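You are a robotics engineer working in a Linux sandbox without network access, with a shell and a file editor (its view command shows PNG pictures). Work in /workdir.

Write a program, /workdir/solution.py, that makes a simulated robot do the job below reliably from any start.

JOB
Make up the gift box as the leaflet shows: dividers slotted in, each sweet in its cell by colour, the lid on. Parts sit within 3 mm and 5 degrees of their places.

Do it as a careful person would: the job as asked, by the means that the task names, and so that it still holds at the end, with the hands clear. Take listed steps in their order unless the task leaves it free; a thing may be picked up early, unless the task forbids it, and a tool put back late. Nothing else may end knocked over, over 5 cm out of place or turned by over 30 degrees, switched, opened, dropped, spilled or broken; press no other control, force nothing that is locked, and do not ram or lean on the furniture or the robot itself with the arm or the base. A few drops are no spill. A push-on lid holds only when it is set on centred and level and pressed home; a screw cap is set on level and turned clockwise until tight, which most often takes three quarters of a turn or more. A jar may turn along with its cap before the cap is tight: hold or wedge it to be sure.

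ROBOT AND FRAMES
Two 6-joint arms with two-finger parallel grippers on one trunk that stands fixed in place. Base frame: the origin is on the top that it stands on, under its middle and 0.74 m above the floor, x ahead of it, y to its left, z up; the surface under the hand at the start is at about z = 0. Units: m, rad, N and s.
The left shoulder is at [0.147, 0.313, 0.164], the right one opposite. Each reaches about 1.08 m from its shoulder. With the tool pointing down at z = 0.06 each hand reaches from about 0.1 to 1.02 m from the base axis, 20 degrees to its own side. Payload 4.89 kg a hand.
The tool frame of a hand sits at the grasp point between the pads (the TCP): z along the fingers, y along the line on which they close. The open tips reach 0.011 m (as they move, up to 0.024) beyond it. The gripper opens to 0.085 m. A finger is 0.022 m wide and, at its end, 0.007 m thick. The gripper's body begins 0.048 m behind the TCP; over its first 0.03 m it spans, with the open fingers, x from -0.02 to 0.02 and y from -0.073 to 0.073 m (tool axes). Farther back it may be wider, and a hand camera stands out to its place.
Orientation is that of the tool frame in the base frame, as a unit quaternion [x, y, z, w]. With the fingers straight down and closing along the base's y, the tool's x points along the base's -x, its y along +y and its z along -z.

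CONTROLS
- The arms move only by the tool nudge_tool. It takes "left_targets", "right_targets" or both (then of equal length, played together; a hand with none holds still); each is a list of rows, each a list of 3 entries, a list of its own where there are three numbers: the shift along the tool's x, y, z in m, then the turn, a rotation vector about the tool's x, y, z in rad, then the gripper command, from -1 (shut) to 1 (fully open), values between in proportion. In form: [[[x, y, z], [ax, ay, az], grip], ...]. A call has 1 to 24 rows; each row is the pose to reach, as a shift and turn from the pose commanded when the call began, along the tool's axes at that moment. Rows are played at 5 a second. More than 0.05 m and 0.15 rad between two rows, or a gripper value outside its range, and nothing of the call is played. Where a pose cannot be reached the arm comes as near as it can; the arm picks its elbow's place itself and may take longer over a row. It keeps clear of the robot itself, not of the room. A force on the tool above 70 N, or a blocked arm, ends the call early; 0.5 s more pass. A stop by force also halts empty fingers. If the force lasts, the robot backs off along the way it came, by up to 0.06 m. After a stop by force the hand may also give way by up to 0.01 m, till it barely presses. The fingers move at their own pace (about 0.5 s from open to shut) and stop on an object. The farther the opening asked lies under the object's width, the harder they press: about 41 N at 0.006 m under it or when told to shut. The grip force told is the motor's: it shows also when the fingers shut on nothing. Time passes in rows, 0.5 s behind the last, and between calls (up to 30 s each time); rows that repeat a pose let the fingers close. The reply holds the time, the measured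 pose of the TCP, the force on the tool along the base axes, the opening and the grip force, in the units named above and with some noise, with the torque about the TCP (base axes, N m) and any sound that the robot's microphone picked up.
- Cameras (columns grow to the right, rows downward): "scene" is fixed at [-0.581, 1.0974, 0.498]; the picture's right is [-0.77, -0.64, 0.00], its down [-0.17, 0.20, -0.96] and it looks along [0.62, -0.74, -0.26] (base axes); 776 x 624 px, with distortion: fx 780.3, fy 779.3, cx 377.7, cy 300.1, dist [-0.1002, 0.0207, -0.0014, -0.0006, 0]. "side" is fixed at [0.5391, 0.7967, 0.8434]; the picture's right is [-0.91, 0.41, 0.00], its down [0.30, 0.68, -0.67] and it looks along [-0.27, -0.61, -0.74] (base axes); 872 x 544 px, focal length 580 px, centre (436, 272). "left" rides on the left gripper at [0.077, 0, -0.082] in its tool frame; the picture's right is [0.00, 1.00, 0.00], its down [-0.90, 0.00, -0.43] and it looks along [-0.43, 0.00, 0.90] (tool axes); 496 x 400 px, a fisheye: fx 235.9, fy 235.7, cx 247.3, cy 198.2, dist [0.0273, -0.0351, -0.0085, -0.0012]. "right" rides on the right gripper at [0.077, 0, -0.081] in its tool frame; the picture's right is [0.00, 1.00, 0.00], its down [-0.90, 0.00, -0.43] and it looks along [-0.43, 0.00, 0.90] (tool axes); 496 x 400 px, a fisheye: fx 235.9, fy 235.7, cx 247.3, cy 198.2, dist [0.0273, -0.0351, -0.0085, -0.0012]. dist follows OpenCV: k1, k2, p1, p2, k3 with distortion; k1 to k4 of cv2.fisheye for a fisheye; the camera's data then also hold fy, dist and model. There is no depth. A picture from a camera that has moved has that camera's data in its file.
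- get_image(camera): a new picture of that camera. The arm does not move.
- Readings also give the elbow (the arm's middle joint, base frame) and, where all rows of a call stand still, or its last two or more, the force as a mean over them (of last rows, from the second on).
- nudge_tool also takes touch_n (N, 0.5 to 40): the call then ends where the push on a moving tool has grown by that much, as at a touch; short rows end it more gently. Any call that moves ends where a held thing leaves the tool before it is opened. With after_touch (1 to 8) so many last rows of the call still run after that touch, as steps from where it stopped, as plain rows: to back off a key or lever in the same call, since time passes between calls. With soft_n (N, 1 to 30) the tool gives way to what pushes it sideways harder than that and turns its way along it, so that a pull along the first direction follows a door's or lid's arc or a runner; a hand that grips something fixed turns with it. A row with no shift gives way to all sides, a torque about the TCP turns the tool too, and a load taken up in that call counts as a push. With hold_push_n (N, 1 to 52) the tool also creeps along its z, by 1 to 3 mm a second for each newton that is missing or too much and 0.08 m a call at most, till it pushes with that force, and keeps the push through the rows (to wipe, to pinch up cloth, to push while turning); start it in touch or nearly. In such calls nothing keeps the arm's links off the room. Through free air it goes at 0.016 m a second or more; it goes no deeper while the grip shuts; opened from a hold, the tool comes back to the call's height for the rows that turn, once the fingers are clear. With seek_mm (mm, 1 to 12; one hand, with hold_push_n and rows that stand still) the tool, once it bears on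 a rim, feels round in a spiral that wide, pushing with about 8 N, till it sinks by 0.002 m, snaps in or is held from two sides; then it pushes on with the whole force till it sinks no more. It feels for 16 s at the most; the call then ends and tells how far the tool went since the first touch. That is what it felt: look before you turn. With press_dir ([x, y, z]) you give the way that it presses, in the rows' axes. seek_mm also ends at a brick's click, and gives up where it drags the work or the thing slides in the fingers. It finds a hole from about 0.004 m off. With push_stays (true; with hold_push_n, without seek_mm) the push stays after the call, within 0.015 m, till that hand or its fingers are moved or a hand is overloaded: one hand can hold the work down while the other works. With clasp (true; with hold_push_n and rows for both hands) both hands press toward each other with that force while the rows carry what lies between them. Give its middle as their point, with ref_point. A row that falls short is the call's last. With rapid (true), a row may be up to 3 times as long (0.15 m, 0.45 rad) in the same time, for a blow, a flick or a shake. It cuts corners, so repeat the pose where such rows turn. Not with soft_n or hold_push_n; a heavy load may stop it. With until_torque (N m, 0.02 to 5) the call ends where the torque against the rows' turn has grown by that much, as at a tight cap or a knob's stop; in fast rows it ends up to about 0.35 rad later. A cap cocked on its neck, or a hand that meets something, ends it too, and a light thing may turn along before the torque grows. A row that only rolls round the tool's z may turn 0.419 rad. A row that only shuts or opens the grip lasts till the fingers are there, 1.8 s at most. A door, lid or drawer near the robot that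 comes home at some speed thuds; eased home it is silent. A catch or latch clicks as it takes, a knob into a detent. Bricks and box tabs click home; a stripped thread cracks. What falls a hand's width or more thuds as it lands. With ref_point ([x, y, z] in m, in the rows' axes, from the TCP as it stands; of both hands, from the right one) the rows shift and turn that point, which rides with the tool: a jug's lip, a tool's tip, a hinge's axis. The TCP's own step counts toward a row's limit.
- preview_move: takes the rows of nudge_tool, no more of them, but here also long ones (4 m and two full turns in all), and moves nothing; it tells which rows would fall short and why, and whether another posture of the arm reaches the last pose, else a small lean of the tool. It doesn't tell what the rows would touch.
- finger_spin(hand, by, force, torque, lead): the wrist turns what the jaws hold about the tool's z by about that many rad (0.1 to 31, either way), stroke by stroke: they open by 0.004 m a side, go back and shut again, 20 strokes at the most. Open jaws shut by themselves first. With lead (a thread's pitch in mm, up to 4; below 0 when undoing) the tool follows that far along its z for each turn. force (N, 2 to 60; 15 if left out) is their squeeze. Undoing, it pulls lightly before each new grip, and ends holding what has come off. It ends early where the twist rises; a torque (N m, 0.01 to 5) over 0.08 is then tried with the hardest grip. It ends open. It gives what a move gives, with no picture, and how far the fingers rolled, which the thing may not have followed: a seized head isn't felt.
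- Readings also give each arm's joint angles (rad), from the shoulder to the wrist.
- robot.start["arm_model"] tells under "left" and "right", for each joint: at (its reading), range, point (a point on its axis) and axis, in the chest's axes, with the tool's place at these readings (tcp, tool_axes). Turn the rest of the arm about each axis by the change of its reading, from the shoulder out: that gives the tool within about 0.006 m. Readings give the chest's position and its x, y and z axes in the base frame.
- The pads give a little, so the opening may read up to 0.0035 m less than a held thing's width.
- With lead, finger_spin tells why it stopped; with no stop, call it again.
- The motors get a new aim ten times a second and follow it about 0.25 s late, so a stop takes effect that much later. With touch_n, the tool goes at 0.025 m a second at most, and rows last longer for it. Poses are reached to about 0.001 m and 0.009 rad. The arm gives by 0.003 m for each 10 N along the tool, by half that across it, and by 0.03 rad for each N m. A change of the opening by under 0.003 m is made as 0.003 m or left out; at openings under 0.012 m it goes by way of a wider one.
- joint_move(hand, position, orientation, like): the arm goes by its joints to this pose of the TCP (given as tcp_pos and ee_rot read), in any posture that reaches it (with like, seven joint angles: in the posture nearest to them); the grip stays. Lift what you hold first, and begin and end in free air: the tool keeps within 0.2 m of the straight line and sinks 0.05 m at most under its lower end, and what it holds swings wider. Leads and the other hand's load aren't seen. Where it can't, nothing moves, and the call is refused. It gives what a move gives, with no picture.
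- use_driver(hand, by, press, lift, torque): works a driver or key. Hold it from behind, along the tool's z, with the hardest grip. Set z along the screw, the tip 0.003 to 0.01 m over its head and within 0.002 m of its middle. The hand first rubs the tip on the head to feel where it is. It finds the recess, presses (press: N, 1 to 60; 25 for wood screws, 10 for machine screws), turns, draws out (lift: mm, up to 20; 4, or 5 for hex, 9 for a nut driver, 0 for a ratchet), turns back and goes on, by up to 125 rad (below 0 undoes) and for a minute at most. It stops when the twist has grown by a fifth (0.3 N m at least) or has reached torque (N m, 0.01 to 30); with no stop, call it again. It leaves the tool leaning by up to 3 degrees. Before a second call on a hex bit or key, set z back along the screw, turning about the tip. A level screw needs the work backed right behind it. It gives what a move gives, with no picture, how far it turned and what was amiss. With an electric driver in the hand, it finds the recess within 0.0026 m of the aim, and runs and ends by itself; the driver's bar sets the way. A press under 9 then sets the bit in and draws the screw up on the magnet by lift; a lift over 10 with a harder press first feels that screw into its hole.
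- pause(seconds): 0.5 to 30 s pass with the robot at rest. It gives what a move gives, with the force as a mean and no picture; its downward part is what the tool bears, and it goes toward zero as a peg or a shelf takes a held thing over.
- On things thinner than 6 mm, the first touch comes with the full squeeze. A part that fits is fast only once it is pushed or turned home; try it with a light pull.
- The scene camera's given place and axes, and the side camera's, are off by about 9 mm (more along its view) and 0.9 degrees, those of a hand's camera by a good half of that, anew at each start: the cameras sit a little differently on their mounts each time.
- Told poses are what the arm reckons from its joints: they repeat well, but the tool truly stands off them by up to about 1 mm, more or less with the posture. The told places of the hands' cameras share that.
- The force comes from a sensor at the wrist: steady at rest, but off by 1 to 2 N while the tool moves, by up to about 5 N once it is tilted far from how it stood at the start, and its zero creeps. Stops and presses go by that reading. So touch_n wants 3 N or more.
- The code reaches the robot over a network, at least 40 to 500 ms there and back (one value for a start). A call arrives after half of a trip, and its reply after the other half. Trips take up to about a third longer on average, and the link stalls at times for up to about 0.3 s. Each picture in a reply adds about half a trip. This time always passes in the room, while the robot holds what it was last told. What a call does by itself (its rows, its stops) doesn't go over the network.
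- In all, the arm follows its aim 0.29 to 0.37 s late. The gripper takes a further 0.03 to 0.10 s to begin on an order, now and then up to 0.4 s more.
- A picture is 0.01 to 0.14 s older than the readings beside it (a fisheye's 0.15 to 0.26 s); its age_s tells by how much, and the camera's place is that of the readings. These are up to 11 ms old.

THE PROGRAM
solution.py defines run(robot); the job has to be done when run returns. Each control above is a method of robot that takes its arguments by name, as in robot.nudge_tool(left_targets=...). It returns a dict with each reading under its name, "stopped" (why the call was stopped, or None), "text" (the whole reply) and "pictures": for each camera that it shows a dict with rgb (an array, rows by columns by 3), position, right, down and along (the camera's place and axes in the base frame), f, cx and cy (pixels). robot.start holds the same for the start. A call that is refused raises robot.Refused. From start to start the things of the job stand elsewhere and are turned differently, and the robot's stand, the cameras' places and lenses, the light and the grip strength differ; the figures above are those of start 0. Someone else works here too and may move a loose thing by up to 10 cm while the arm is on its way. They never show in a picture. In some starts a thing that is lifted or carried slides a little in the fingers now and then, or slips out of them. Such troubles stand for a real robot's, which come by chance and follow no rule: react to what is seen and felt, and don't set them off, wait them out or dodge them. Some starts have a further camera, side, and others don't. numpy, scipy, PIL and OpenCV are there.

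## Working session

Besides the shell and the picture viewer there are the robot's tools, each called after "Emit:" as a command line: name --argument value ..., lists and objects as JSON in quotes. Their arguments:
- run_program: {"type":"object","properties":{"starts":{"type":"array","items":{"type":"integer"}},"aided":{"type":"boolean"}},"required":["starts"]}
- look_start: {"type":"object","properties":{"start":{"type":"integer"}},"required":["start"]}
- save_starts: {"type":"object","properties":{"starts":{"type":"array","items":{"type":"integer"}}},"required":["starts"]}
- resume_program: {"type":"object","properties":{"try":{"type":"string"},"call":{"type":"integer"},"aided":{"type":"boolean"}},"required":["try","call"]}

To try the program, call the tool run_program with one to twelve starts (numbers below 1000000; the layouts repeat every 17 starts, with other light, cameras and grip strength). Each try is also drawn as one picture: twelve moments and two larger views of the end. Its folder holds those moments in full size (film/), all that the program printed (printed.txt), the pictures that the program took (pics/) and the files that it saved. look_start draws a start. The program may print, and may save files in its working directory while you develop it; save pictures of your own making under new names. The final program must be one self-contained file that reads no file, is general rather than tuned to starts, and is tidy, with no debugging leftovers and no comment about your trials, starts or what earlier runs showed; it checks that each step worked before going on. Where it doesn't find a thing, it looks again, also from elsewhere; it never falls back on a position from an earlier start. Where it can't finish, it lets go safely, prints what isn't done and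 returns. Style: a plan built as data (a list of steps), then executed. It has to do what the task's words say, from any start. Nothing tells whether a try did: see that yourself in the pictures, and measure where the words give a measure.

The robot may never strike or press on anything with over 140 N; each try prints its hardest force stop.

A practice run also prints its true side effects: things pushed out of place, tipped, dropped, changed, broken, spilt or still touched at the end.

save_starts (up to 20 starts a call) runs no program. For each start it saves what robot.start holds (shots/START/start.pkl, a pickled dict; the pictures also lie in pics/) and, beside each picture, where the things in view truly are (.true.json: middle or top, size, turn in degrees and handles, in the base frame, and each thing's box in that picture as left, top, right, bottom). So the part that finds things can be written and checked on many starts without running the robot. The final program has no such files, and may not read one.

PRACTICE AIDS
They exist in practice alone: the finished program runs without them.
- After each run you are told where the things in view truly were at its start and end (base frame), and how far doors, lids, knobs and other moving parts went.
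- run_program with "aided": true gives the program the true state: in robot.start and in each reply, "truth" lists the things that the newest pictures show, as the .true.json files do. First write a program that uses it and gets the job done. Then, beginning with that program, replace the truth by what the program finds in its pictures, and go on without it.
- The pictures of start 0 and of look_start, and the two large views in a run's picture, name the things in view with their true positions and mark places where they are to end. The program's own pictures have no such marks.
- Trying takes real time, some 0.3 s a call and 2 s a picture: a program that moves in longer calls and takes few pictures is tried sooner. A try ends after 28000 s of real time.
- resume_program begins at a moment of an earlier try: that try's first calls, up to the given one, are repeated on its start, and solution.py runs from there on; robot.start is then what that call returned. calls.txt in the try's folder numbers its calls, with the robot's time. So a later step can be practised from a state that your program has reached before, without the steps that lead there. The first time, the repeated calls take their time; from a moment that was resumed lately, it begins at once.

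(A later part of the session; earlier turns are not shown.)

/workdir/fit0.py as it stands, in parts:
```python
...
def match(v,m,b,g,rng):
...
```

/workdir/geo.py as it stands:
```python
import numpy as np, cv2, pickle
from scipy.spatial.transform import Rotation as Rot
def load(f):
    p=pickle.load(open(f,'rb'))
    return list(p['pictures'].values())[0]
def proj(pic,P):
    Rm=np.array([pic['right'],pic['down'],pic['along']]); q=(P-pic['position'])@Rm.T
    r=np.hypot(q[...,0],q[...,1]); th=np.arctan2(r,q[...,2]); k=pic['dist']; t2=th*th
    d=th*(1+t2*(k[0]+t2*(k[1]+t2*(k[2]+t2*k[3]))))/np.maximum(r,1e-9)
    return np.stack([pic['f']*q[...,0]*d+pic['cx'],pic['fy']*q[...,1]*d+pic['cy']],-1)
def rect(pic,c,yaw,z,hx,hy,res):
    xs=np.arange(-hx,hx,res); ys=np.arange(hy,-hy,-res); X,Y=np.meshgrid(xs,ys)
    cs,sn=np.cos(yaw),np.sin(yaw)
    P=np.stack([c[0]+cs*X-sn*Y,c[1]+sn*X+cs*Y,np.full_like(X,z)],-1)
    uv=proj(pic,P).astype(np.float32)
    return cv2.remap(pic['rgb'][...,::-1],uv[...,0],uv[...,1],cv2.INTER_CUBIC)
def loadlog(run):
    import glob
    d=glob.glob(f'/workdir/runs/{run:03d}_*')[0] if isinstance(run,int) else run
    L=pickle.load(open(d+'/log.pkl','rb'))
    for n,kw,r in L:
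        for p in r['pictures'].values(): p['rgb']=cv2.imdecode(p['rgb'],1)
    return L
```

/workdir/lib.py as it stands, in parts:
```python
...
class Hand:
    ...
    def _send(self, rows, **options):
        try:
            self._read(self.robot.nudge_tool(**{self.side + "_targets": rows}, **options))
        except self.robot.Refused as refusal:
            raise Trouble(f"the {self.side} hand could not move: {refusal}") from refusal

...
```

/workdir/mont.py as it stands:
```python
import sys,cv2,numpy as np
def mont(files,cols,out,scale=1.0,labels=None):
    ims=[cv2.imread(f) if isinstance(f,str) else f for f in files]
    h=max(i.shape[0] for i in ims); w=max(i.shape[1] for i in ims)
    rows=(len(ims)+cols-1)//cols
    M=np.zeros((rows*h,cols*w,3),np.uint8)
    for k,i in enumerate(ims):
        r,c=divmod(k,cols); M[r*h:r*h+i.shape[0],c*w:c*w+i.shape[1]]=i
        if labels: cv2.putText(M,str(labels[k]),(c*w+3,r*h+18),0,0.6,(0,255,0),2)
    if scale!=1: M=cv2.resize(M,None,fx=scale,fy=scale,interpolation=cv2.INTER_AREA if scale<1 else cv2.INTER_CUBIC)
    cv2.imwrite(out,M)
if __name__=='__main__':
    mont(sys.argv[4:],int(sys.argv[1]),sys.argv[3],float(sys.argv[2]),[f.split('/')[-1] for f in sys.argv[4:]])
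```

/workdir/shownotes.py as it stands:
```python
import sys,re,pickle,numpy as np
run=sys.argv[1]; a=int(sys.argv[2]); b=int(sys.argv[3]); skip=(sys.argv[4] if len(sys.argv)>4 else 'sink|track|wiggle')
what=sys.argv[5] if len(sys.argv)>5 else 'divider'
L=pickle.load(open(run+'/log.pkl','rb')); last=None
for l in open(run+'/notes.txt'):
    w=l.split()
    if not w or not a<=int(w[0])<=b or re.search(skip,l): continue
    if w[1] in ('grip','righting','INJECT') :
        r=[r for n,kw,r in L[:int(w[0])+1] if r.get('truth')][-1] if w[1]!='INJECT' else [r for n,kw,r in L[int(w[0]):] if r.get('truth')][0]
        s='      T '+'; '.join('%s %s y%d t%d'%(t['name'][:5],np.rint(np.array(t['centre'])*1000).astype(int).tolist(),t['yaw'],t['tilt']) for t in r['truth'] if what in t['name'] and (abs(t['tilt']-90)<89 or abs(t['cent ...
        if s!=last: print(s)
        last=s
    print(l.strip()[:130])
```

```bash
cd /workdir && cat src/c_stray.py src/d_sweets.py src/e_tumbled.py inject.py logwrap.py
```

```text
# ---------------------------------------------------------------- dividers and a lid that have fallen

ANY_WAY = (0.01, 0.01, 0.01, 0.3, 0.1, 0.1)
DIVIDER_MIDDLE = Frame.flat(0, 0, 0, DIVIDER_HEIGHT / 2)
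CORNERS = np.array(list(product((1, -1), repeat=3)))


def paint_map(view, kind):
    """From -1 to 1: whether each pixel stands out from the wood in the colour of this kind of divider."""
    if kind == "long":
        level = view.log @ DIVIDER_TINT[kind] / 0.5
    else:
        red, _, blue = (view.rgb / np.median(view.rgb[view.clear], 0)).transpose(2, 0, 1)
        level = -np.log(np.maximum(2 * red - blue, 0) + 0.05) / 0.85
    level = cv2.GaussianBlur(level.astype(np.float32), (0, 0), 0.7)
    level = cv2.morphologyEx(level, cv2.MORPH_TOPHAT, np.ones((45, 45)))
    return view.clear * (2 * level / np.maximum(cv2.dilate(level, np.ones((7, 7))), 1) - 1)


def sample(view, image, points):
    pixels = view.project(points).astype(np.float32).reshape(len(points), -1, 2)
    return cv2.remap(image, pixels[..., 0], pixels[..., 1], cv2.INTER_LINEAR).reshape(points.shape[:-1])


def mute(views, maps, block, most):
    """Limits what the maps say where they show a block that may hide things."""
    half = np.asarray(block.half)
    for view, image in zip(views, maps):
        mask = np.zeros(image.shape, np.uint8)
        for x in np.linspace(-0.875, 0.875, 8) * half[0]:
            corners = block.frame.to_world(CORNERS * (half / [8, 1, 1] + 0.001) + x * AXES[0])
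            cv2.fillConvexPoly(mask, cv2.convexHull(np.rint(view.project(corners)).astype(np.int32)), 1)
        image[mask > 0] = np.clip(image[mask > 0], -0.3, most)


def bar_frames(guesses):
    """Middles and axes of bars, each given by its two ends and its roll."""
    x, y, z = (guesses[:, 3:6] - guesses[:, :3]).T
    angles = np.c_[np.arctan2(y, x), -np.arctan2(z, np.hypot(x, y)), guesses[:, 6]]
    return (guesses[:, :3] + guesses[:, 3:6]) / 2, Rotation.from_euler("ZYX", angles).as_matrix()


def cover(views, maps, half, guesses):
    """For each guess of a bar: how much more paint than wood it covers in the maps, less what lies beyond its ends."""
    middles, axes = bar_frames(guesses)
    ticks = np.r_[np.linspace(0.002 - half[0], half[0] - 0.002, 24), half[0] + 0.005, -half[0] - 0.005]
    spine = middles[:, None] + ticks[:, None] * axes[:, None, :, 0]
    gain = -24 * np.maximum(np.abs(axes[:, 2]) @ half - middles[:, 2], 0)
    for view, image in zip(views, maps):
        across = np.cross(view.eye.pos - middles, axes[:, :, 0])
        across /= np.linalg.norm(across, axis=1, keepdims=True)
        width = np.abs(np.einsum("ni,nij->nj", across, axes)) @ half
        offsets = np.linspace(-0.8, 0.8, 5)[:, None] * (width[:, None] * across)[:, None]
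        gain += width * (sample(view, image, spine[:, :, None] + offsets[:, None]).mean(2) @ np.r_[[1] * 24, -1, -1])
    return gain


def breed(score, guesses, spreads):
    """The guess of a bar with the best score, after mixing the good ones with less and less spread."""
    random, best = np.random.default_rng(0), guesses[:0]
    for spread in spreads:
        guesses = np.r_[best, guesses]
        best = guesses[np.argsort(-score(guesses))[:20]]
        one, two, three = best[random.integers(len(best), size=(3, 150))]
        guesses = one + 0.5 * (two - three) + random.normal(0, spread, one.shape) * ([1] * 6 + [100])
    return best[0]


def trace_bars(views, maps, half, centre, radius):
    """Painted bars of this size, from pictures taken from several sides: for each the share of
    its length that shows, and a frame in its middle."""
    random, traced, bars = np.random.default_rng(0), [], []
    maps, ridges = [image.copy() for image in maps], [cv2.GaussianBlur(image, (0, 0), 2.5) for image in maps]
    for view, image in zip(views, maps):
        for _, bar in find_bars(view, image, centre, radius, 0.03, stopped_bar(half[0], 0.003, 0.012), 0.05, 1.5, 4):
            ends = bar.to_world([[-half[0], 0, 0.03], [half[0], 0, 0.03]])
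            ends = view.on_plane(view.project(ends), random.uniform(0, 0.07, (800, 2)))
            ends += random.normal(0, 0.002, ends.shape) + random.normal(0, 0.01, (800, 1, 1)) * bar.rot[:, 0]
            wire = breed(lambda guesses: cover(views, ridges, half * [1, 0, 0] + 0.001, guesses * ([1] * 6 + [0])),
                         np.c_[ends.reshape(-1, 6), np.zeros(800)], [0.002] * 6)
            guesses = np.c_[random.normal(wire[:6], 0.0015, (300, 6)), random.uniform(-1, np.pi - 1, 300)]
            traced.append(breed(partial(cover, views, maps, half), guesses, np.geomspace(0.0015, 0.0002, 9)))
    while traced:
        middles, axes = bar_frames(traced.pop(cover(views, maps, half, np.array(traced)).argmax())[None])
        middle = Frame(middles[0], axes[0])
        spine = middle.to_world(np.linspace(-0.98, 0.98, 40)[:, None] * half[0] * AXES[0])
        paint = np.concatenate([sample(view, image, spine)[view.sees(view.project(spine))]
                                for view, image in zip(views, maps)])
        share = np.sum(paint > 0.1) / max(len(paint), 30 * len(views))
        if share > 0.55:
            bars.append((share, middle))
            mute(views, maps, Block(middle, half), -0.3)
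    return bars


def notch_side(views, maps, kind, middle):
    """Above zero if the notches open toward the z of the frame in a divider's middle, else below."""
    notch = GROOVE[int(kind == "short")]
    grid = np.meshgrid([0, 0.007, -0.007], [notch, -notch], np.arange(-4, 5) / 1000, [1, -1], [0.005, 0.008, 0.01],
                       indexing="ij")
    points = middle.to_world(np.stack([sum(grid[:3]), 0 * grid[0], grid[3] * grid[4]], -1))
    depth = 0
    for view, image in zip(views, maps):
        gap, *flanks = sample(view, image, points).mean(-1)
        depth = depth + np.maximum(np.minimum(*flanks) - gap, 0).sum(0)
    upper, lower = depth.max(0)
    return upper - lower


def find_strays(views, kind, centre, radius, known, screens):
    """The dividers of this kind but the known ones, however they lie, also behind the blocks `screens`:
    for each a score, and a frame whose z is the side that belongs up. In doubt, it has not turned over."""
    maps, strays = [paint_map(view, kind) for view in views], []
    for blocks, most in ((screens, 1), (known, -0.3)):
        for block in blocks:
            mute(views, maps, block, most)
    for share, middle in trace_bars(views, maps, divider_half(kind), centre, radius):
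        side = notch_side(views, maps, kind, middle) * {"long": 1, "short": -1}[kind]
        note('stray', kind, share, side, middle.pos * 1000, middle.rot[2])
        upright = middle @ Frame(np.zeros(3), turn(np.pi * (side + middle.rot[2, 2] < 0) * AXES[0]))
        strays.append((share + 0.1 * min(abs(side), 2), upright @ DIVIDER_MIDDLE.inverse()))
    return sorted(strays, key=lambda pair: -pair[0])


def find_fallen_lid(views, centre, radius):
    """The lid, also if it lies on something or leans on it."""
    fits = []
    half = np.array([*HANDLE_HALF, (HANDLE_TOP - LID_TOP) / 2])
    for _, bar in trace_bars(views, [paint_map(view, "long") for view in views], half, centre, radius):
        for tilt in [np.zeros(3)] + [0.2 * heading(k * np.pi / 4) for k in range(8)]:
            handle = Frame.flat(*bar.pos[:2], bar.yaw, bar.pos[2]) @ Frame(np.zeros(3), turn(tilt))
            guess = handle @ Frame.flat(0, 0, 0, -(LID_TOP + HANDLE_TOP) / 2)
            fits.append(fit_outline(views, LID, guess, ANY_WAY, (10, 7, 5, 3, 2, 1.5)))
    note('fallen lid', [round(f.support, 2) for f in fits])
    return max((fit for fit in fits if fit.support > 0.5), key=lambda fit: fit.support, default=None)


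# Each sweet has a dot on its top. Per colour, in log colour: the dot against the dough,
# and the dough's red and blue against its green. Brightness counts little, as shadows change it.
SWEET_LOOKS = {"pink": ((0.06, 0.34, -0.42), (0.44, 0.06)),
               "green": ((0.0, -0.43, 0.0), (-0.18, -0.74)),
               "purple": ((0.08, 0.36, -0.11), (0.33, 0.41)),
               "white": ((0.41, -0.46, -0.53), (0.03, -0.07)),
               "yellow": ((-0.32, -0.04, 0.14), (0.17, -1.08))}
SHADE_PROOF = np.float32(np.eye(3) - 0.25)
CHROMA = np.float32([[1, 0], [-1, -1], [0, 1]])


@dataclass(eq=False)
class Sweet:
    colour: str
    top: np.ndarray
    contrast: float


def off_tint(chroma, tint):
    """How far a colour is from the tint, which may be paler or deeper."""
    depth = np.clip(chroma @ tint / np.dot(tint, tint), 0.4, 1.35)
    return np.linalg.norm(chroma - depth[..., None] * tint, axis=-1)


def ring_of(image, radius):
    angles = np.arange(8) * np.pi / 4
    return np.array([np.roll(image, (round(radius * np.sin(a)), round(radius * np.cos(a))), (0, 1)) for a in angles])


def dot_middle(view, rough, way):
    flat, _ = view.from_above(Frame.flat(*rough[:2], 0, rough[2]), 0.0065, 0.00025, view.log)
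    ticks = (np.arange(len(flat)) - len(flat) // 2) * 0.00025
    x, y = np.meshgrid(ticks, ticks)
    level, reach = flat @ SHADE_PROOF @ way, np.hypot(x, y)
    low, high = np.median(level[reach > 0.006]), np.median(level[reach < 0.002])
    weight = np.clip(3 * (level - low) / max(high - low, 0.05) - 1, 0, 1) * (reach < 0.006) + 1e-6
    return rough + np.array([(weight * x).sum(), (weight * y).sum(), 0]) / weight.sum()


def find_sweets(view, centre, radius, z):
    """The upright sweets whose tops are at about height z, the clearest first."""
    plane = Frame.flat(*centre[:2], 0, z)
    flat, seen = view.from_above(plane, radius + 0.015, 0.001, view.log)
    flat = cv2.blur(flat, (3, 3)) @ SHADE_PROOF
    seen = cv2.erode(seen.astype(np.uint8), np.ones((11, 11))) > 0
    near = ring_of(flat, 7)
    dough = np.median(near, 0)
    chroma = dough @ CHROMA
    even = np.sort(np.linalg.norm(ring_of(flat, 12) @ CHROMA - chroma, axis=-1), 0)[4] < 0.25
    found = []
    for colour, (mark, tint) in SWEET_LOOKS.items():
        way = np.float32(mark / np.dot(mark, mark))
        contrast = flat @ way - (near @ way).max(0)
        peaks = (contrast > 0.3) & (contrast == cv2.dilate(contrast, np.ones((11, 11))))
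        tinted = off_tint(chroma, tint) < max(0.14, 0.18 * np.linalg.norm(tint))
        for row, col in np.argwhere(peaks & seen & even & tinted):
            change = flat[row, col] - dough[row, col]
            rough = plane.to_world([(col - len(flat) // 2) * 0.001, (row - len(flat) // 2) * 0.001, 0])
            if change @ way > 0.8 * np.linalg.norm(change) * np.linalg.norm(way) and apart(rough, centre) < radius:
                found.append(Sweet(colour, dot_middle(view, rough, way), contrast[row, col]))
    sweets = []
    for sweet in sorted(found, key=lambda sweet: -sweet.contrast):
        if all(apart(sweet.top, other.top) > 0.03 for other in sweets):
            sweets.append(sweet)
    return sweets


# ---------------------------------------------------------------- sweets that have fallen

def sweet_surface():
    """Points on a sweet about its middle, their normals, and whether they lie on its cup."""
    profile = np.array([(0, 0), (8, 0), (16, 0), (18, 6), (20, 12), (19.5, 18), (17, 23.5), (12, 28), (5, 30.5)]) / 1000
    samples = []
    for low, high in zip(profile, profile[1:]):
        (radius, z), (dr, dz) = (low + high) / 2, (high - low) / np.linalg.norm(high - low)
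        for angle in np.linspace(0, 2 * np.pi, round(radius / 0.001), endpoint=False):
            samples.append([*(radius * heading(angle) + (z - SWEET_HEIGHT / 2) * UP),
                            *(dz * heading(angle) - dr * UP), z < 0.012])
    samples = np.array(samples)
    return samples[:, :3], samples[:, 3:6], samples[:, 6] > 0


SWEET_POINTS, SWEET_NORMALS, ON_CUP = sweet_surface()


@dataclass
class Tumbled:
    middle: np.ndarray
    axis: np.ndarray
    score: float

    @property
    def tilt(self):
        return np.arccos(np.clip(self.axis[2], -1, 1))


def sweet_map(view, colour):
    """Per pixel: how much it looks like this dough, like a cup and like this dot, then its colour."""
    mark, tint = SWEET_LOOKS[colour]
    log = cv2.GaussianBlur(view.log, (0, 0), 0.7)
    chroma, light = log @ CHROMA, log[..., 1] - np.median(log[..., 1][view.clear])
    dough = np.exp(-(off_tint(chroma, tint) / 0.2) ** 2)
    if colour == "white":
        dough *= np.clip((light + 0.3) / 0.3, 0, 1)
    cup = np.exp(-(off_tint(chroma, (0.12, -0.12)) / 0.22) ** 2) * np.clip((-0.1 - light) / 0.3, 0, 1)
    level = log @ SHADE_PROOF @ np.float32(mark / np.dot(mark, mark))
    dot = np.clip(cv2.morphologyEx(level, cv2.MORPH_TOPHAT, np.ones((13, 13))), 0, 1)
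    return (np.dstack([dough, cup, dot, log]) * view.clear[..., None]).astype(np.float32)


def sweet_scores(views, maps, middles, axes):
    """How well sweets at these places, with these axes, would explain the pictures."""
    first = np.cross(axes, [0.6, 0.8, 0.01])
    first /= np.linalg.norm(first, axis=1, keepdims=True)
    turns = np.stack([first, np.cross(axes, first), axes], 1)
    points, normals = middles[:, None] + SWEET_POINTS @ turns, SWEET_NORMALS @ turns
    total = 0
    for view, image in zip(views, maps):
        def at(spots):
            pixels = view.project(spots).astype(np.float32)
            u, v = np.clip(np.rint(pixels).astype(int), 0, np.array(image.shape[1::-1]) - 1).transpose(2, 0, 1)
            return image[v, u]

        sight = view.eye.pos - middles
        sight /= np.linalg.norm(sight, axis=1, keepdims=True)
        facing = (normals * sight[:, None]).sum(2)
        inner, outer = at(points - 0.0015 * normals), at(points + 0.0025 * normals)
        match = np.where(ON_CUP, inner[..., 1], inner[..., 0])
        contrast = match * np.tanh(np.linalg.norm(inner[..., 3:] - outer[..., 3:], axis=2) / 0.4)
        front, rim = np.maximum(facing, 0), np.maximum(0.35 - np.abs(facing), 0)
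        dot = at((middles + SWEET_HEIGHT / 2 * axes)[:, None])[:, 0, 2]
        total = total + (0.5 * (front * match).sum(1) / front.sum(1) + 0.5 * (rim * contrast).sum(1) / rim.sum(1)
                         + 0.15 * (dot - 0.4) * np.clip(3 * (axes * sight).sum(1), 0, 1))
    return total / len(views)


def find_tumbled(views, colour, centre, radius):
    """The sweets of this colour, however they lie, from pictures taken from several sides."""
    random = np.random.default_rng(0)
    maps = [sweet_map(view, colour) for view in views]
    heights, blobs = np.arange(0.016, 0.06, 0.007), []
    for z in heights:
        flats = [view.from_above(Frame.flat(*centre[:2], 0, z), radius, CELL_SIZE, image[..., 0] + 0.7 * image[..., 1])[0]
                 for view, image in zip(views, maps)]
        blobs.append(np.mean([cv2.blur(flat, (15, 15)) - 0.7 * cv2.blur(flat, (35, 35)) for flat in flats], 0))
    blob, found = np.max(blobs, 0), []
    peaks = np.argwhere((blob > 0.15) & (blob == cv2.dilate(blob, np.ones((13, 13)))))
    for row, col in sorted(peaks, key=lambda peak: -blob[tuple(peak)])[:10]:
        x, y = centre[:2] + (np.array([col, row]) - len(blob) // 2) * CELL_SIZE
        z = heights[np.argmax([layer[row, col] for layer in blobs])]
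        guesses = np.c_[random.normal([x, y, z], [0.004, 0.004, 0.007], (800, 3)), random.normal(size=(800, 3))]
        for _ in range(9):
            guesses[:, 3:] /= np.linalg.norm(guesses[:, 3:], axis=1, keepdims=True)
            guesses[:, 2] = np.maximum(guesses[:, 2], SWEET_HEIGHT / 2)
            scores = sweet_scores(views, maps, guesses[:, :3], guesses[:, 3:])
            best = guesses[np.argsort(-scores)[:25]]
            guesses = random.multivariate_normal(best.mean(0), 1.5 * np.cov(best.T) + np.diag([1e-7] * 3 + [1e-3] * 3), 250)
        middle, axis = best.mean(0).reshape(2, 3)
        found.append(Tumbled(middle, axis / np.linalg.norm(axis), scores.max()))
    return sorted(found, key=lambda sweet: -sweet.score)

# ---- fault injection (development only): the fingers open by themselves during a carry ----
import zlib as _z
_RND = None
_send0 = Hand._send
_step = {'name': '', 'left': 0, 'count': None, 'load': None}
_carry0 = carry_out
def carry_out(bench, name, action, arguments):
    global _RND
    if _RND is None: _RND = np.random.default_rng(_z.crc32(bench.left.robot.start['pictures']['left']['rgb'].tobytes()) + SEED)
    p = [v for k, v in FAULTS.items() if k in name and not name.startswith('check')]
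    _step.update(name=name, left=int(bool(p) and _RND.random() < p[0]), count=None, load=None)
    return _carry0(bench, name, action, arguments)
def _send1(self, rows, **options):
    if self.load and _step['left'] and not options:
        if _step['count'] is None: _step['count'] = int(_RND.integers(*ROWS))
        shifts = np.diff([[0] * 6] + [r[0] + list(np.array(r[1]) * 0.25) for r in rows], axis=0)
        for k, s in enumerate(shifts):
            if np.linalg.norm(s) > 0.006:
                _step['count'] -= 1
                if _step['count'] <= 0:
                    _step['left'] = 0
                    wide = min(1, 2 * (self.opening + 0.006) / 0.085 - 1)
                    k = min(k, 18)
                    tail = [rows[min(k + j, len(rows) - 1)] for j in range(3)]
                    _send0(self, rows[:k] + [[r[0], r[1], wide] for r in tail] + [[*tail[-1][:2], wide]] * 2)
                    _send0(self, [[[0, 0, 0], [0, 0, 0], rows[0][2]]] * 3)
                    note('INJECT', self.tool.pos * 1000, self.gripping); print('INJECT', _step['name'], self.tool.pos.round(3))
                    if self.gripping: raise Trouble('inject failed')
                    return
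    _send0(self, rows, **options)
Hand._send = _send1

# ---- development logging ----
import pickle as _pk, traceback as _tb
class _Over(Exception): pass
class _Log:
    def __init__(s, robot):
        s._r = robot; s.log = []; s.Refused = robot.Refused; s.n = 0
        s.start = robot.start; s._add('start', {}, robot.start)
    def _add(s, name, kw, r):
        q = {k: v for k, v in r.items() if k != 'pictures'}
        q['pictures'] = {c: dict(p, rgb=cv2.imencode('.png', p['rgb'])[1]) for c, p in r.get('pictures', {}).items() if c in ('left', 'right') or name != 'start'}
        s.log.append((name, kw, q))
    def __getattr__(s, name):
        f = getattr(s._r, name)
        def g(**kw):
            s.n += 1
            if s.n > globals().get('BUDGET', 1500): raise _Over()
            try: r = f(**kw)
            except s.Refused as e:
                print('REFUSED', name, e); raise
            s._add(name, kw, r)
            return r
        return g
_NOTES = []
def note(*a):
    def f(x):
        if isinstance(x, np.ndarray): return np.array2string(x, precision=3 if np.abs(x).max() < 0.5 else 1, suppress_small=True, separator=',').replace(' ', '')
        if isinstance(x, (float, np.floating)): return f'{x:.3f}'
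        if isinstance(x, tuple): return ' '.join(map(f, x))
        return str(x)
    _NOTES.append(f'{len(LOG.log) - 1} ' + f(a))
_run = run
def run(robot):
    global LOG
    LOG = _Log(robot)
    try: _run(LOG)
    except _Over: print('OVER BUDGET')
    finally: _pk.dump(LOG.log, open('log.pkl', 'wb')); open('notes.txt', 'w').write('\n'.join(_NOTES) + '\n')
```

```bash
cd /workdir && cat t.py j.py mkset.py; ls runs | tail -12
```

```text
import sys,time,lib
from dev import *
N=[]
lib.note=lambda *a: N.append(a)
sel=eval(sys.argv[2]) if len(sys.argv)>2 else None
for j,run,(e,kind),W,T in surveys(sys.argv[1],sel=sel):
    b=[t for t in T if 'wooden' in t['name']]
    box=Frame.flat(*b[0]['centre'][:2],np.radians(b[0]['yaw'])) if b else None
    WL=(BOX_HALF+BOX_INNER)/2; walls=[Block(box@f,(h,0.004,0.023)) for sd in (1,-1) for f,h in ((Frame.flat(0,sd*WL[1],0,0.023),0.111),(Frame.flat(sd*WL[0],0,np.pi/2,0.023),0.099))] if box else []
    centre=W[-1].eye.pos; line=[]
    D=[t for t in T if t['name'].endswith(' divider')]
    slot=[t for t in D if box and abs(t['centre'][2]-0.018)<0.0011 and np.all(np.abs(box.to_local(t['centre'])[:2])<0.04) and abs(t['tilt']-90)>88 and apart(t['centre'],centre)>0.012]
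    B=lambda t:Block(Frame.flat(*t['centre'][:2],np.radians(t['yaw']),0.018),divider_half(t['name'].split()[0]))
    rest=[t for t in D if kind in t['name'] and not any(t is k for k in slot)]
    t=min(rest,key=lambda t:apart(t['centre'],centre),default=None)
    if t and apart(t['centre'],centre)<0.09: centre=np.array(t['centre'])+0.005
    N.clear()
    S=find_strays(W,kind,centre,0.04,[B(t) for t in slot if kind in t['name']],walls+[B(t) for t in slot])
    for sc,f in S:
        n=min(N,key=lambda n:np.linalg.norm(n[4]/1000-(f@DIVIDER_MIDDLE).pos))
        m0=f@DIVIDER_MIDDLE; fit=fit_outline(W,DIVIDER[kind],f,(0.005,0.005,0.005,0,0.05,0.05),(3,2,1.5)); m=fit.frame@DIVIDER_MIDDLE
        t=min(rest,key=lambda t:np.linalg.norm(t['centre']-m.pos),default=None)
        if t is None or np.linalg.norm(t['centre']-m.pos)>0.03: line.append(f'GHOST{np.rint(m.pos*1000).astype(int).tolist()} {n[2]:.2f} n{n[3]:.1f} e{fit.support:.2f}'); continue
        d=lambda m:np.rint(Frame.flat(0,0,m.yaw).rot.T@(m.pos-t['centre'])*1000).astype(int).tolist()
        tilt=np.degrees(np.arccos(f.rot[2,2]*(1 if kind=='long' else -1)))
        line.append(f'z{t["centre"][2]*1000:.0f} d{d(m0)}{d(m)} t{t["tilt"]}/{tilt:.0f} {n[2]:.2f} n{abs(n[3]):.1f} e{fit.support:.2f}')
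    print(j,run[9:].replace('start','s'),e,kind[0],' | '.join(line).replace(', ',','),flush=True)
import sys
from dev import *
np.set_printoptions(precision=2,suppress=True,linewidth=200)
L=loadlog(sys.argv[1]); side=sys.argv[4] if len(sys.argv)>4 else 'right'
for i in range(int(sys.argv[2]),int(sys.argv[3])+1):
    n,kw,r=L[i]
    if n=='get_image': continue
    if n=='preview_move': print(i,'preview',len(kw[side+'_targets']),r['text'][:330].replace('\n',' ')); continue
    P=Pose.of(toolof(r,side),0); t=[l for l in r['text'].split('\n') if ':' not in l[:26] or 'short' in l or 'note' in l]
    print(i,n[:5],np.rint(P.pos*1000),P.angles,np.array(r[side+'_joint angles']),(r['stopped'] or '')[:80],' '.join(t)[:260])
# collects the inspections of aided runs
from dev import *
import sys
out=[]
for run in sys.argv[2:]:
    V,L=jobviews(run); notes=[l.split() for l in open(run+'/notes.txt') if l.strip() and l.split()[0].isdigit()]
    seen=set()
    for e,kind in [(int(w[0]),w[2]) for w in notes if w[1]=='inspected']:
        ks=[i for i in sorted(V) if i<=e and V[i].side=='right'][-4:]
        T=[]
        for k in ks[::-1]:
            for t in V[k].truth or []:
                if not any(u['name']==t['name'] and np.linalg.norm(np.array(u['centre'])-t['centre'])<0.003 for u in T): T.append(t)
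        key=tuple(sorted((t['name'],*np.rint(np.array(t['centre'])*200)) for t in T if 'divider' in t['name']))+tuple(np.rint(V[ks[-1]].tool.pos*30))
        if key in seen: continue
        seen.add(key)
        vs=[(k,{a:b for a,b in V[k].__dict__.items() if a not in ('rgb','grey','log','clear','raw','truth')},cv2.imencode('.png',V[k].raw)[1]) for k in ks]
        out.append((run,(e,kind),vs,T))
    del V,L
pickle.dump(out,open(sys.argv[1],'wb')); print(len(out))
022_start103
022_start104
023_start0
023_start10
023_start11
023_start12
023_start14
023_start15
023_start2
023_start3
023_start6
023_start8
```

```bash
cd /workdir && for s in 3 14 8 10 12; do echo == $s; grep -v '^ *$' runs/023_start$s/printed.txt | head -14 | cut -c1-170; done; grep -h "out of reach" -r runs/023_start8/calls.txt | head -2
```

```text
== 3
INJECT slot in the second long divider [ 0.298 -0.088  0.082]
slot in the second long divider: it has slipped out of the right hand
INJECT slot in the first short divider [ 0.32  -0.206  0.093]
slot in the first short divider: it has slipped out of the right hand
INJECT slot in the second short divider [ 0.32  -0.2    0.092]
slot in the second short divider: it has slipped out of the right hand
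slot in the second short divider: the right hand fell short of [ 0.211 -0.056  0.155]
slot in the second short divider: the right hand can't get a look at [ 0.33 -0.12]
slot in the second short divider: the right hand can't get a look at [ 0.33 -0.12]
slot in the second short divider: the right hand can't get a look at [ 0.33 -0.12]
slot in the second short divider: the right hand can't get a look at [ 0.33 -0.12]
slot in the second short divider: the right hand can't get a look at [ 0.33 -0.12]
slot in the second short divider: the right hand can't get a look at [ 0.33 -0.12]
clear the hands: the right hand fell short of [ 0.38 -0.55  0.33]
== 14
INJECT slot in the first long divider [ 0.363 -0.41   0.09 ]
slot in the first long divider: it has slipped out of the right hand
slot in the first long divider: the right hand fell short of [ 0.323 -0.483  0.047]
  while recovering: the right hand fell short of [ 0.313 -0.488  0.109]
slot in the first long divider: the right hand fell short of [ 0.322 -0.483  0.046]
  while recovering: the right hand fell short of [ 0.312 -0.487  0.109]
slot in the first long divider: the right hand fell short of [ 0.322 -0.484  0.046]
  while recovering: the right hand fell short of [ 0.312 -0.487  0.11 ]
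slot in the first long divider: the right hand fell short of [ 0.322 -0.484  0.046]
  while recovering: the right hand fell short of [ 0.313 -0.487  0.109]
slot in the first long divider: the right hand fell short of [ 0.324 -0.483  0.046]
slot in the first long divider: the right hand fell short of [ 0.322 -0.484  0.046]
  while recovering: the right hand fell short of [ 0.314 -0.488  0.109]
slot in the first long divider: the right hand fell short of [ 0.323 -0.484  0.046]
== 8
INJECT slot in the first long divider [ 0.302 -0.31   0.092]
slot in the first long divider: it has slipped out of the right hand
OVER BUDGET
== 10
INJECT slot in the first long divider [ 0.217 -0.225  0.084]
slot in the first long divider: it has slipped out of the right hand
slot in the first long divider: it has slipped out of the right hand
INJECT slot in the second long divider [ 0.185 -0.215  0.075]
slot in the second long divider: it has slipped out of the right hand
OVER BUDGET
== 12
INJECT slot in the first long divider [ 0.321 -0.18   0.091]
slot in the first long divider: it has slipped out of the right hand
slot in the first long divider: the long divider is not where it was seen
INJECT slot in the second long divider [ 0.361 -0.344  0.092]
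slot in the second long divider: it has slipped out of the right hand
OVER BUDGET
```

```bash
cd /workdir && cat > /tmp/q.py <<'E'
import sys; sys.path.insert(0,'/workdir')
from dev import *
import collections,re
C=collections.Counter()
for s in (8,10,12,3,14,0):
    L=loadlog(f'runs/023_start{s}')
    for n,kw,r in L:
        if n!='nudge_tool': continue
        t=[l for l in r['text'].split('\n') if not re.match(r'^(left|right|time|chest)',l)]
        for l in t: C[re.sub(r'[-0-9.]+','#',l)[:300]]+=1
for k,v in C.most_common(20): print(v,k)
print(L[5][2].keys())
E
python3 /tmp/q.py
```

```text
2 stopped in row # (right hand): the held thing left the tool; the commanded pose is now the measured one
dict_keys(['stopped', 'text', 'every row is in reach', 'truth', 'pictures'])
```

```bash
cd /workdir && cat > /tmp/q.py <<'E'
import sys; sys.path.insert(0,'/workdir')
from dev import *
import collections,re
C=collections.Counter()
for s in (8,10,12,3,14,0):
    L=loadlog(f'runs/023_start{s}')
    for n,kw,r in L:
        if n!='nudge_tool': continue
        t=[l for l in r['text'].split('\n') if not re.match(r'^(left_|right_|time|chest)',l)]
        for l in t: C[re.sub(r'[-0-9.]+','#',l)[:300]]+=1
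    if s==8: print(L[-1][2]['text']); print(L[-1][2].keys())
for k,v in C.most_common(20): print(v,k)
E
python3 /tmp/q.py; python3 j.py runs/023_start14 60 85 | cut -c1-260
```

```text
time_s: 1402.1
left_tcp_pos: [0.3811, 0.5509, 0.329]
left_ee_rot: [0.002, 1.0, -0.001, 0.001]
left_wrist_force: [-1.1, -0.8, -0.6]
left_mean force: [-1.03, -0.7, -0.45]
left_torque: [0.12, -0.16, 0.0]
left_width: 0.0851
left_grip_force: 0.0
left_joint angles: [-0.785, -0.417, 0.0, 1.941, 1.524, 1.569, -0.791]
left_elbow: [-0.057, 0.293, 0.5529]
right_tcp_pos: [0.2658, -0.3119, 0.0535]
right_ee_rot: [0.718, -0.682, 0.134, 0.044]
right_wrist_force: [-0.2, -0.3, 0.2]
right_mean force: [-0.25, -0.26, 0.14]
right_torque: [0.04, -0.06, 0.02]
right_width: 0.0224
right_grip_force: 0.1
right_joint angles: [0.18, -0.44, 0.0, 2.777, 2.424, 1.841, -1.452]
right_elbow: [-0.119, -0.446, 0.5491]
right joints allow a turn about the tool's z of: [0.0, -1.571]
chest position: [0.0001, -0.0, 0.1639]
chest axes: [[1.0, 0.0, 0.0], [0.0, 1.0, 0.0], [0.0, 0.0, 1.0]]
dict_keys(['stopped', 'text', 'time_s', 'left_tcp_pos', 'left_ee_rot', 'left_wrist_force', 'left_mean force', 'left_torque', 'left_width', 'left_grip_force', 'left_joint angles', 'left_elbow', 'right_tcp_pos', 'right_ee_rot', 'right_wrist_force', 'right_mean force', 'right_torque', 'right_width', 'right_grip_force', 'right_joint angles', 'right_elbow', "right joints allow a turn about the tool's z of", 'chest position', 'chest axes', 'truth', 'pictures'])
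3282 right joints allow a turn about the tool's z of: [#, #]
301 left joints allow a turn about the tool's z of: [#, #]
60 right hand out of reach, approached as far as the arm can: row # (row #: the arm would meet the robot's body; short by # m and # rad)
2 stopped in row # (right hand): the held thing left the tool; the commanded pose is now the measured one
60 nudge [ 255. -431.   44.] [-1.2  -0.78 -0.01] [-1.02 -0.1   0.    2.55  1.67  1.46  0.12]  right joints allow a turn about the tool's z of: [2.793, -3.142]
61 nudge [ 255. -431.   43.] [-1.2  -0.78 -0.01] [-1.02 -0.1   0.    2.55  1.68  1.46  0.12]  right joints allow a turn about the tool's z of: [2.793, -3.142]
62 nudge [ 255. -431.   41.] [-1.2  -0.78 -0.01] [-1.02 -0.09  0.    2.55  1.69  1.46  0.12]  right joints allow a turn about the tool's z of: [2.793, -3.142]
63 nudge [ 256. -431.   40.] [-1.2  -0.78 -0.01] [-1.02 -0.09  0.    2.55  1.69  1.46  0.12]  right joints allow a turn about the tool's z of: [2.793, -3.142]
64 nudge [ 255. -431.   39.] [-1.2  -0.78 -0.01] [-1.02 -0.09  0.    2.56  1.7   1.46  0.12]  right joints allow a turn about the tool's z of: [2.793, -3.142]
65 nudge [ 256. -431.   38.] [-1.2  -0.78 -0.01] [-1.02 -0.08  0.    2.56  1.7   1.46  0.12]  right joints allow a turn about the tool's z of: [2.793, -3.142]
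66 nudge [ 255. -431.   36.] [-1.2  -0.78 -0.01] [-1.02 -0.08  0.    2.56  1.71  1.46  0.12]  right joints allow a turn about the tool's z of: [2.793, -3.142]
67 nudge [ 255. -431.   36.] [-1.2  -0.78 -0.01] [-1.02 -0.08  0.    2.56  1.71  1.46  0.12]  right joints allow a turn about the tool's z of: [2.793, -3.142]
68 nudge [ 255. -431.   90.] [-1.2  -0.78 -0.01] [-1.02 -0.23  0.    2.48  1.48  1.46  0.12]  right joints allow a turn about the tool's z of: [2.793, -3.142]
69 preview 10 every row is in reach
70 preview 7 every row is in reach
71 nudge [ 363. -410.   90.] [-1.19 -0.78 -0.01] [-0.73  0.01  0.    2.29  1.57  1.26  0.34]  right joints allow a turn about the tool's z of: [2.618, -3.316]
72 nudge [ 363. -410.   90.] [-1.19 -0.78 -0.01] [-0.73  0.01  0.    2.29  1.57  1.26  0.34]  right joints allow a turn about the tool's z of: [2.618, -3.316]
73 pause [ 363. -410.   90.] [-1.19 -0.78 -0.01] [-0.73  0.01  0.    2.29  1.57  1.26  0.34]  
74 pause [ 363. -410.   89.] [-1.19 -0.78 -0.01] [-0.73  0.01  0.    2.29  1.57  1.26  0.34]  
75 nudge [ 374. -437.  118.] [-1.19 -0.78 -0.01] [-0.76  0.01  0.    2.19  1.47  1.28  0.32]  right joints allow a turn about the tool's z of: [2.618, -3.316]
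76 nudge [ 374. -437.  140.] [-1.19 -0.78 -0.01] [-0.76 -0.03  0.    2.16  1.41  1.28  0.32]  right joints allow a turn about the tool's z of: [2.618, -3.316]
77 preview 3 every row is in reach
78 nudge [ 460. -335.  161.] [ 0.22 -0.29  0.  ] [-0.07  0.02  0.    1.99  1.73  1.66 -0.28]  right joints allow a turn about the tool's z of: [3.316, -2.618]
80 preview 2 every row is in reach
81 nudge [ 346. -381.  180.] [ 0.16 -0.    0.  ] [-0.35 -0.55  0.    2.39  1.84  1.57 -0.51]  right joints allow a turn about the tool's z of: [3.491, -2.443]
83 preview 3 every row is in reach
84 nudge [ 416. -520.  154.] [-0.25 -0.49 -0.  ] [-0.55  0.06  0.    1.98  1.57  1.71 -0.27]  right joints allow a turn about the tool's z of: [3.316, -2.793]
```

```bash
cd /workdir && python3 shownotes.py runs/023_start14 84 130 | cut -c1-200; python3 j.py runs/023_start14 86 112 | sed 's/right joints allow.*//' | cut -c1-230
```

```text
85 bar [0.9,0.9,1.] 0.958 [295.,-405.3,17.8] [0.,1.,-0.2]
85 bar [0.,0.,0.3] 0.100 [527.7,-436.9,41.3] [-0.2,0.5,-0.8]
85 bar [0.,0.,0.] 0.000 [295.4,-405.1,20.9] [-0.,1.,-0.2]
85 bar [0.,0.,0.] 0.000 [295.6,-405.2,18.2] [0.,1.,-0.1]
85 bar [0.,0.,0.] 0.000 [295.1,-404.9,18.] [-0.,1.,-0.1]
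85 bar [0.,0.,0.05] 0.017 [293.9,-398.,25.] [0.2,1.,-0.1]
85 bar [0.05,0.1,0.125] 0.092 [281.4,-372.1,15.6] [-0.1,1.,-0.1]
85 bar [0.,0.,0.025] 0.008 [292.3,-388.4,29.5] [0.2,1.,-0.1]
85 bar [0.075,0.1,0.1] 0.092 [273.,-352.8,28.7] [-0.1,0.8,-0.6]
85 bar [0.025,0.025,0.05] 0.033 [290.,-387.9,13.7] [-0.,0.9,-0.4]
85 bar [0.,0.,0.] 0.000 [310.6,-436.4,21.5] [-0.1,1.,-0.2]
85 bar [0.,0.,0.] 0.000 [327.7,-468.8,20.] [-0.1,1.,0.3]
85 stray long 0.958 -3.467 [295.,-405.3,17.8] [0.,1.,-0.2]
85 bar [1.,1.,1.] 1.000 [303.7,-371.3,18.4] [-0.,0.,1.]
85 bar [1.,1.,1.] 1.000 [336.5,-360.2,19.6] [-0.,0.,1.]
85 bar [0.7,0.8,1.] 0.817 [470.1,-377.2,12.2] [0.,-0.2,1.]
85 bar [0.2,0.2,0.9] 0.450 [471.5,-504.3,12.4] [0.,0.,1.]
85 bar [0.,0.,0.] 0.000 [336.7,-359.9,20.1] [-0.,0.,1.]
85 bar [0.,0.,0.] 0.000 [336.6,-360.1,19.8] [-0.,0.,1.]
85 bar [0.,0.,0.] 0.000 [470.2,-377.1,12.2] [0.,-0.2,1.]
85 bar [0.,0.,0.] 0.000 [470.,-377.3,12.3] [0.,-0.2,1.]
85 bar [0.,0.,0.] 0.000 [303.7,-371.,18.8] [-0.,0.,1.]
85 bar [0.,0.,0.] 0.000 [303.9,-371.5,17.9] [0.,0.,1.]
85 bar [0.025,0.225,0.4] 0.217 [397.1,-433.5,13.3] [0.,-0.1,1.]
85 bar [0.,0.,0.125] 0.042 [299.2,-377.3,60.6] [-0.,0.2,1.]
85 stray short 1.000 1.083 [303.7,-371.3,18.4] [-0.,0.,1.]
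85 stray short 1.000 1.015 [336.5,-360.2,19.6] [-0.,0.,1.]
85 stray short 0.817 -0.019 [470.1,-377.2,12.2] [0.,-0.2,1.]
94 inspected long
94 bar [0.9,0.9,0.9,1.] 0.962 [295.3,-404.4,19.7] [-0.,1.,-0.1]
94 bar [0.,0.,0.,0.] 0.000 [295.5,-404.5,19.7] [-0.,1.,-0.1]
94 bar [0.,0.,0.,0.] 0.000 [295.3,-404.3,19.7] [-0.,1.,-0.1]
94 bar [0.,0.,0.,0.] 0.000 [295.5,-404.5,19.4] [-0.,1.,-0.1]
94 bar [0.,0.,0.,0.] 0.000 [295.3,-404.5,19.3] [-0.,1.,-0.1]
94 bar [0.,0.,0.,0.] 0.000 [295.,-403.7,19.5] [-0.,1.,-0.1]
94 bar [0.,0.025,0.075,0.1] 0.050 [283.6,-374.6,30.6] [-0.2,1.,-0.2]
94 bar [0.,0.,0.,0.125] 0.031 [290.8,-397.,27.5] [-0.2,1.,0.1]
94 bar [0.,0.,0.,0.] 0.000 [291.9,-398.3,17.2] [-0.1,1.,-0.1]
94 bar [0.,0.,0.025,0.05] 0.019 [297.9,-402.2,35.4] [0.1,1.,-0.3]
94 bar [0.,0.,0.075,0.15] 0.056 [279.9,-366.4,27.] [-0.2,1.,-0.2]
94 bar [0.,0.,0.025,0.125] 0.037 [284.6,-375.3,29.8] [-0.3,1.,-0.1]
94 bar [0.,0.075,0.1,0.1] 0.069 [280.9,-370.6,14.7] [0.,1.,0.]
94 bar [0.,0.,0.,0.05] 0.013 [300.,-414.2,23.6] [0.1,1.,0.1]
94 bar [0.,0.,0.,0.] 0.000 [303.9,-421.8,29.5] [0.2,1.,-0.]
94 bar [0.,0.,0.,0.025] 0.006 [289.3,-385.3,7.7] [-0.,1.,-0.1]
94 stray long 0.962 -4.352 [295.3,-404.4,19.7] [-0.,1.,-0.1]
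      T long  [298, -404, 19] y-68 t90; divid [289, -378, 9] y-68 t0
95 grip True [-1.2,0.,0.] [-83.,-19.9,14.1] 0.005
97 divider 0.587 [-0.415,0.,-0.435] [0.,0.003,0.]
103 divider 0.565 [0.019,0.,-0.364] [0.,0.003,0.]
110 TROUBLE the right hand fell short of [ 0.323 -0.483  0.047]
113 STEP slot in the first long divider
123 bar [1.,1.,1.] 0.983 [295.2,-404.7,19.1] [0.,1.,-0.1]
123 bar [0.,0.05,0.1] 0.050 [289.9,-372.5,45.8] [-0.3,0.7,-0.6]
123 bar [0.,0.,0.] 0.000 [295.1,-404.3,20.7] [-0.,1.,-0.1]
123 bar [0.,0.,0.] 0.000 [295.3,-404.6,19.6] [-0.,1.,-0.1]
123 bar [0.,0.,0.] 0.000 [295.3,-404.8,19.5] [-0.,1.,-0.1]
123 bar [0.,0.,0.] 0.000 [295.2,-404.7,19.4] [-0.,1.,-0.1]
123 bar [0.,0.1,0.125] 0.075 [280.2,-372.5,12.2] [0.1,1.,-0.1]
123 bar [0.,0.025,0.05] 0.025 [287.6,-379.4,15.4] [-0.,1.,0.1]
123 bar [0.,0.,0.025] 0.008 [292.3,-388.5,32.9] [0.3,1.,-0.1]
123 bar [0.,0.,0.] 0.000 [295.4,-395.,33.7] [-0.2,1.,-0.2]
123 bar [0.,0.,0.] 0.000 [305.2,-429.2,20.3] [-0.2,1.,-0.]
123 bar [0.,0.,0.] 0.000 [269.6,-333.4,16.1] [0.1,1.,-0.1]
123 stray long 0.983 -2.892 [295.2,-404.7,19.1] [0.,1.,-0.1]
123 bar [1.,1.,1.] 1.000 [304.3,-372.2,22.] [0.,0.,1.]
123 bar [1.,1.,1.] 0.992 [335.5,-359.5,20.4] [0.,0.,1.]
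123 bar [0.5,0.7,0.8] 0.683 [470.,-376.8,12.4] [-0.,-0.2,1.]
123 bar [0.2,0.2,0.9] 0.450 [472.5,-505.3,12.6] [-0.,0.,1.]
123 bar [0.2,0.3,0.8] 0.442 [473.2,-505.3,12.5] [-0.,0.,1.]
123 bar [0.2,0.3,0.8] 0.450 [473.7,-506.,12.7] [-0.,-0.,1.]
123 bar [0.,0.,0.] 0.000 [335.8,-360.1,21.3] [0.,0.,1.]
123 bar [0.,0.,0.] 0.000 [335.9,-360.5,21.2] [0.,0.,1.]
123 bar [0.,0.,0.] 0.000 [471.5,-374.9,12.2] [0.,-0.2,1.]
123 bar [0.,0.,0.] 0.000 [471.6,-375.8,12.4] [-0.,-0.2,1.]
123 bar [0.,0.,0.025] 0.008 [306.9,-378.7,20.4] [0.,-0.,1.]
123 bar [0.,0.,0.] 0.000 [304.2,-372.1,21.6] [0.,0.,1.]
123 stray short 1.000 -0.023 [304.3,-372.2,22.] [0.,0.,1.]
123 stray short 0.992 0.877 [335.5,-359.5,20.4] [0.,0.,1.]
123 stray short 0.683 -0.000 [470.,-376.8,12.4] [-0.,-0.2,1.]
86 preview 1 every row is in reach
87 nudge [ 311. -478.  126.] [-0.21 -0.12 -0.  ] [-0.71 -0.5   0.    2.49  1.89  1.63 -0.5 ]  
89 preview 2 every row is in reach
90 nudge [ 446. -361.  115.] [ 0.17 -0.3   0.  ] [-0.14  0.04  0.    2.1   1.86  1.66 -0.29]  
92 preview 1 every row is in reach
93 nudge [ 344. -409.  115.] [ 0.07 -0.3   0.  ] [-0.34 -0.24  0.    2.36  1.84  1.69 -0.39]  
95 preview 7 every row is in reach
96 nudge [ 327. -481.   83.] [-1.18  0.01  0.  ] [-0.73 -0.45  0.    2.63  2.18  1.58  0.45]  
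98 nudge [ 324. -484.   70.] [-1.19  0.    0.28] [-1.07 -0.67  0.    2.77  2.14  1.3   0.13]  
99 nudge [ 324. -484.   70.] [-1.19  0.    0.28] [-1.06 -0.67  0.    2.77  2.14  1.3   0.13]  
100 nudge [ 324. -484.   70.] [-1.19  0.    0.28] [-1.06 -0.67  0.    2.77  2.14  1.3   0.13]  
101 nudge [ 324. -484.   70.] [-1.19  0.    0.28] [-1.06 -0.67  0.    2.77  2.14  1.3   0.13]  
102 nudge [ 324. -484.   70.] [-1.19  0.    0.28] [-1.06 -0.67  0.    2.77  2.14  1.3   0.13]  
104 nudge [ 324. -484.   70.] [-1.19  0.    0.28] [-1.06 -0.67  0.    2.77  2.14  1.3   0.13]  
105 nudge [ 324. -484.   70.] [-1.19  0.    0.28] [-1.06 -0.67  0.    2.77  2.14  1.3   0.13]  
106 nudge [ 324. -484.   70.] [-1.19  0.    0.28] [-1.06 -0.67  0.    2.77  2.14  1.3   0.13]  
107 nudge [ 324. -484.   70.] [-1.19  0.    0.28] [-1.06 -0.67  0.    2.77  2.14  1.3   0.13]  
108 nudge [ 324. -484.   70.] [-1.19  0.    0.28] [-1.06 -0.67  0.    2.77  2.14  1.3   0.13]  
109 pause [ 323. -484.   70.] [-1.19  0.    0.28] [-1.06 -0.67  0.    2.77  2.14  1.3   0.13]  
110 nudge [ 324. -484.   70.] [-1.19  0.    0.28] [-1.06 -0.67  0.    2.77  2.14  1.3   0.13]  right hand out of reach, approached as far as the arm can: row 1 (row 1: the arm would meet the robot's body; short by 0.004 m and 0.0 
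111 pause [ 324. -484.   70.] [-1.19  0.    0.28] [-1.06 -0.67  0.    2.77  2.14  1.3   0.13]  
112 pause [ 324. -484.   70.] [-1.19  0.    0.28] [-1.06 -0.67  0.    2.77  2.14  1.3   0.13]  
```

```bash
cd /workdir && grep -n "fell short" runs/023_start3/notes.txt | head -2; n=$(grep "fell short" runs/023_start3/notes.txt | head -1 | cut -d' ' -f1); python3 j.py runs/023_start3 $((n-14)) $((n+8)) | sed 's/right joints allow[^]]*]//' | cut -c1-260
```

```text
308:505 TROUBLE the right hand fell short of [ 0.211 -0.056  0.155]
322:608 TROUBLE the right hand fell short of [ 0.38 -0.55  0.33]
491 preview 6 right hand would fall short: row 5, 6 (row 5: the arm would meet the robot's body; short by 0.0 m and 0.157 rad; another posture of the arm reaches the last pose)
492 preview 6 every row is in reach
493 preview 6 right hand would fall short: row 5, 6 (row 5: the arm would meet the robot's body; short by 0.0 m and 0.157 rad; another posture of the arm reaches the last pose)
494 preview 6 every row is in reach
495 nudge [320.  -0. 104.] [ 1.83 -0.52 -0.51] [ 1.06  0.29  0.    2.11  2.44  2.28 -0.92]  
496 nudge [247. -14. 113.] [ 2.74 -0.38 -0.87] [ 0.81  0.31  0.    2.73  3.97  1.53 -2.08]  
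497 nudge [247. -14. 113.] [ 2.74 -0.38 -0.87] [ 0.81  0.31  0.    2.73  3.97  1.53 -2.08]  left joints allow a turn about the tool's z of: [3.142, -2.793]
499 nudge [247. -14. 113.] [ 2.74 -0.38 -0.87] [ 0.81  0.31  0.    2.73  3.97  1.53 -2.08]  left joints allow a turn about the tool's z of: [3.316, -2.618]
500 nudge [247. -14. 113.] [ 2.74 -0.38 -0.87] [ 0.81  0.31  0.    2.73  3.97  1.53 -2.08]  left joints allow a turn about the tool's z of: [3.316, -2.618]
502 nudge [247. -14. 113.] [ 2.74 -0.38 -0.87] [ 0.81  0.31  0.    2.73  3.97  1.53 -2.08]  left joints allow a turn about the tool's z of: [3.491, -2.443]
503 nudge [247. -13. 113.] [ 2.74 -0.37 -0.87] [ 0.81  0.32  0.    2.73  3.98  1.52 -2.08]  left joints allow a turn about the tool's z of: [3.491, -2.443]
504 nudge [247. -13. 112.] [ 2.73 -0.37 -0.87] [ 0.81  0.31  0.    2.73  3.96  1.52 -2.08]  
505 nudge [229. -34. 134.] [ 2.73 -0.38 -0.87] [ 0.81  0.16  0.    2.79  3.88  1.53 -2.08]  right hand out of reach, approached as far as the arm can: row 4 (row 4: the arm would meet the robot's body; short by 0.013 m and 0.0 rad) 
506 pause [229. -34. 134.] [ 2.73 -0.38 -0.87] [ 0.81  0.16  0.    2.79  3.88  1.53 -2.08]  
507 pause [229. -34. 134.] [ 2.73 -0.38 -0.87] [ 0.81  0.16  0.    2.79  3.88  1.53 -2.08]  
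508 nudge [228. -34. 137.] [ 2.73 -0.38 -0.88] [ 0.81  0.15  0.    2.79  3.89  1.52 -2.09]  left joints allow a turn about the tool's z of: [3.491, -2.443]Traceback (most recent call last):
  File "/workdir/j.py", line 8, in <module>
    if n=='preview_move': print(i,'preview',len(kw[side+'_targets']),r['text'][:330].replace('\n',' ')); continue
                                                ~~^^^^^^^^^^^^^^^^^
KeyError: 'right_targets'
```

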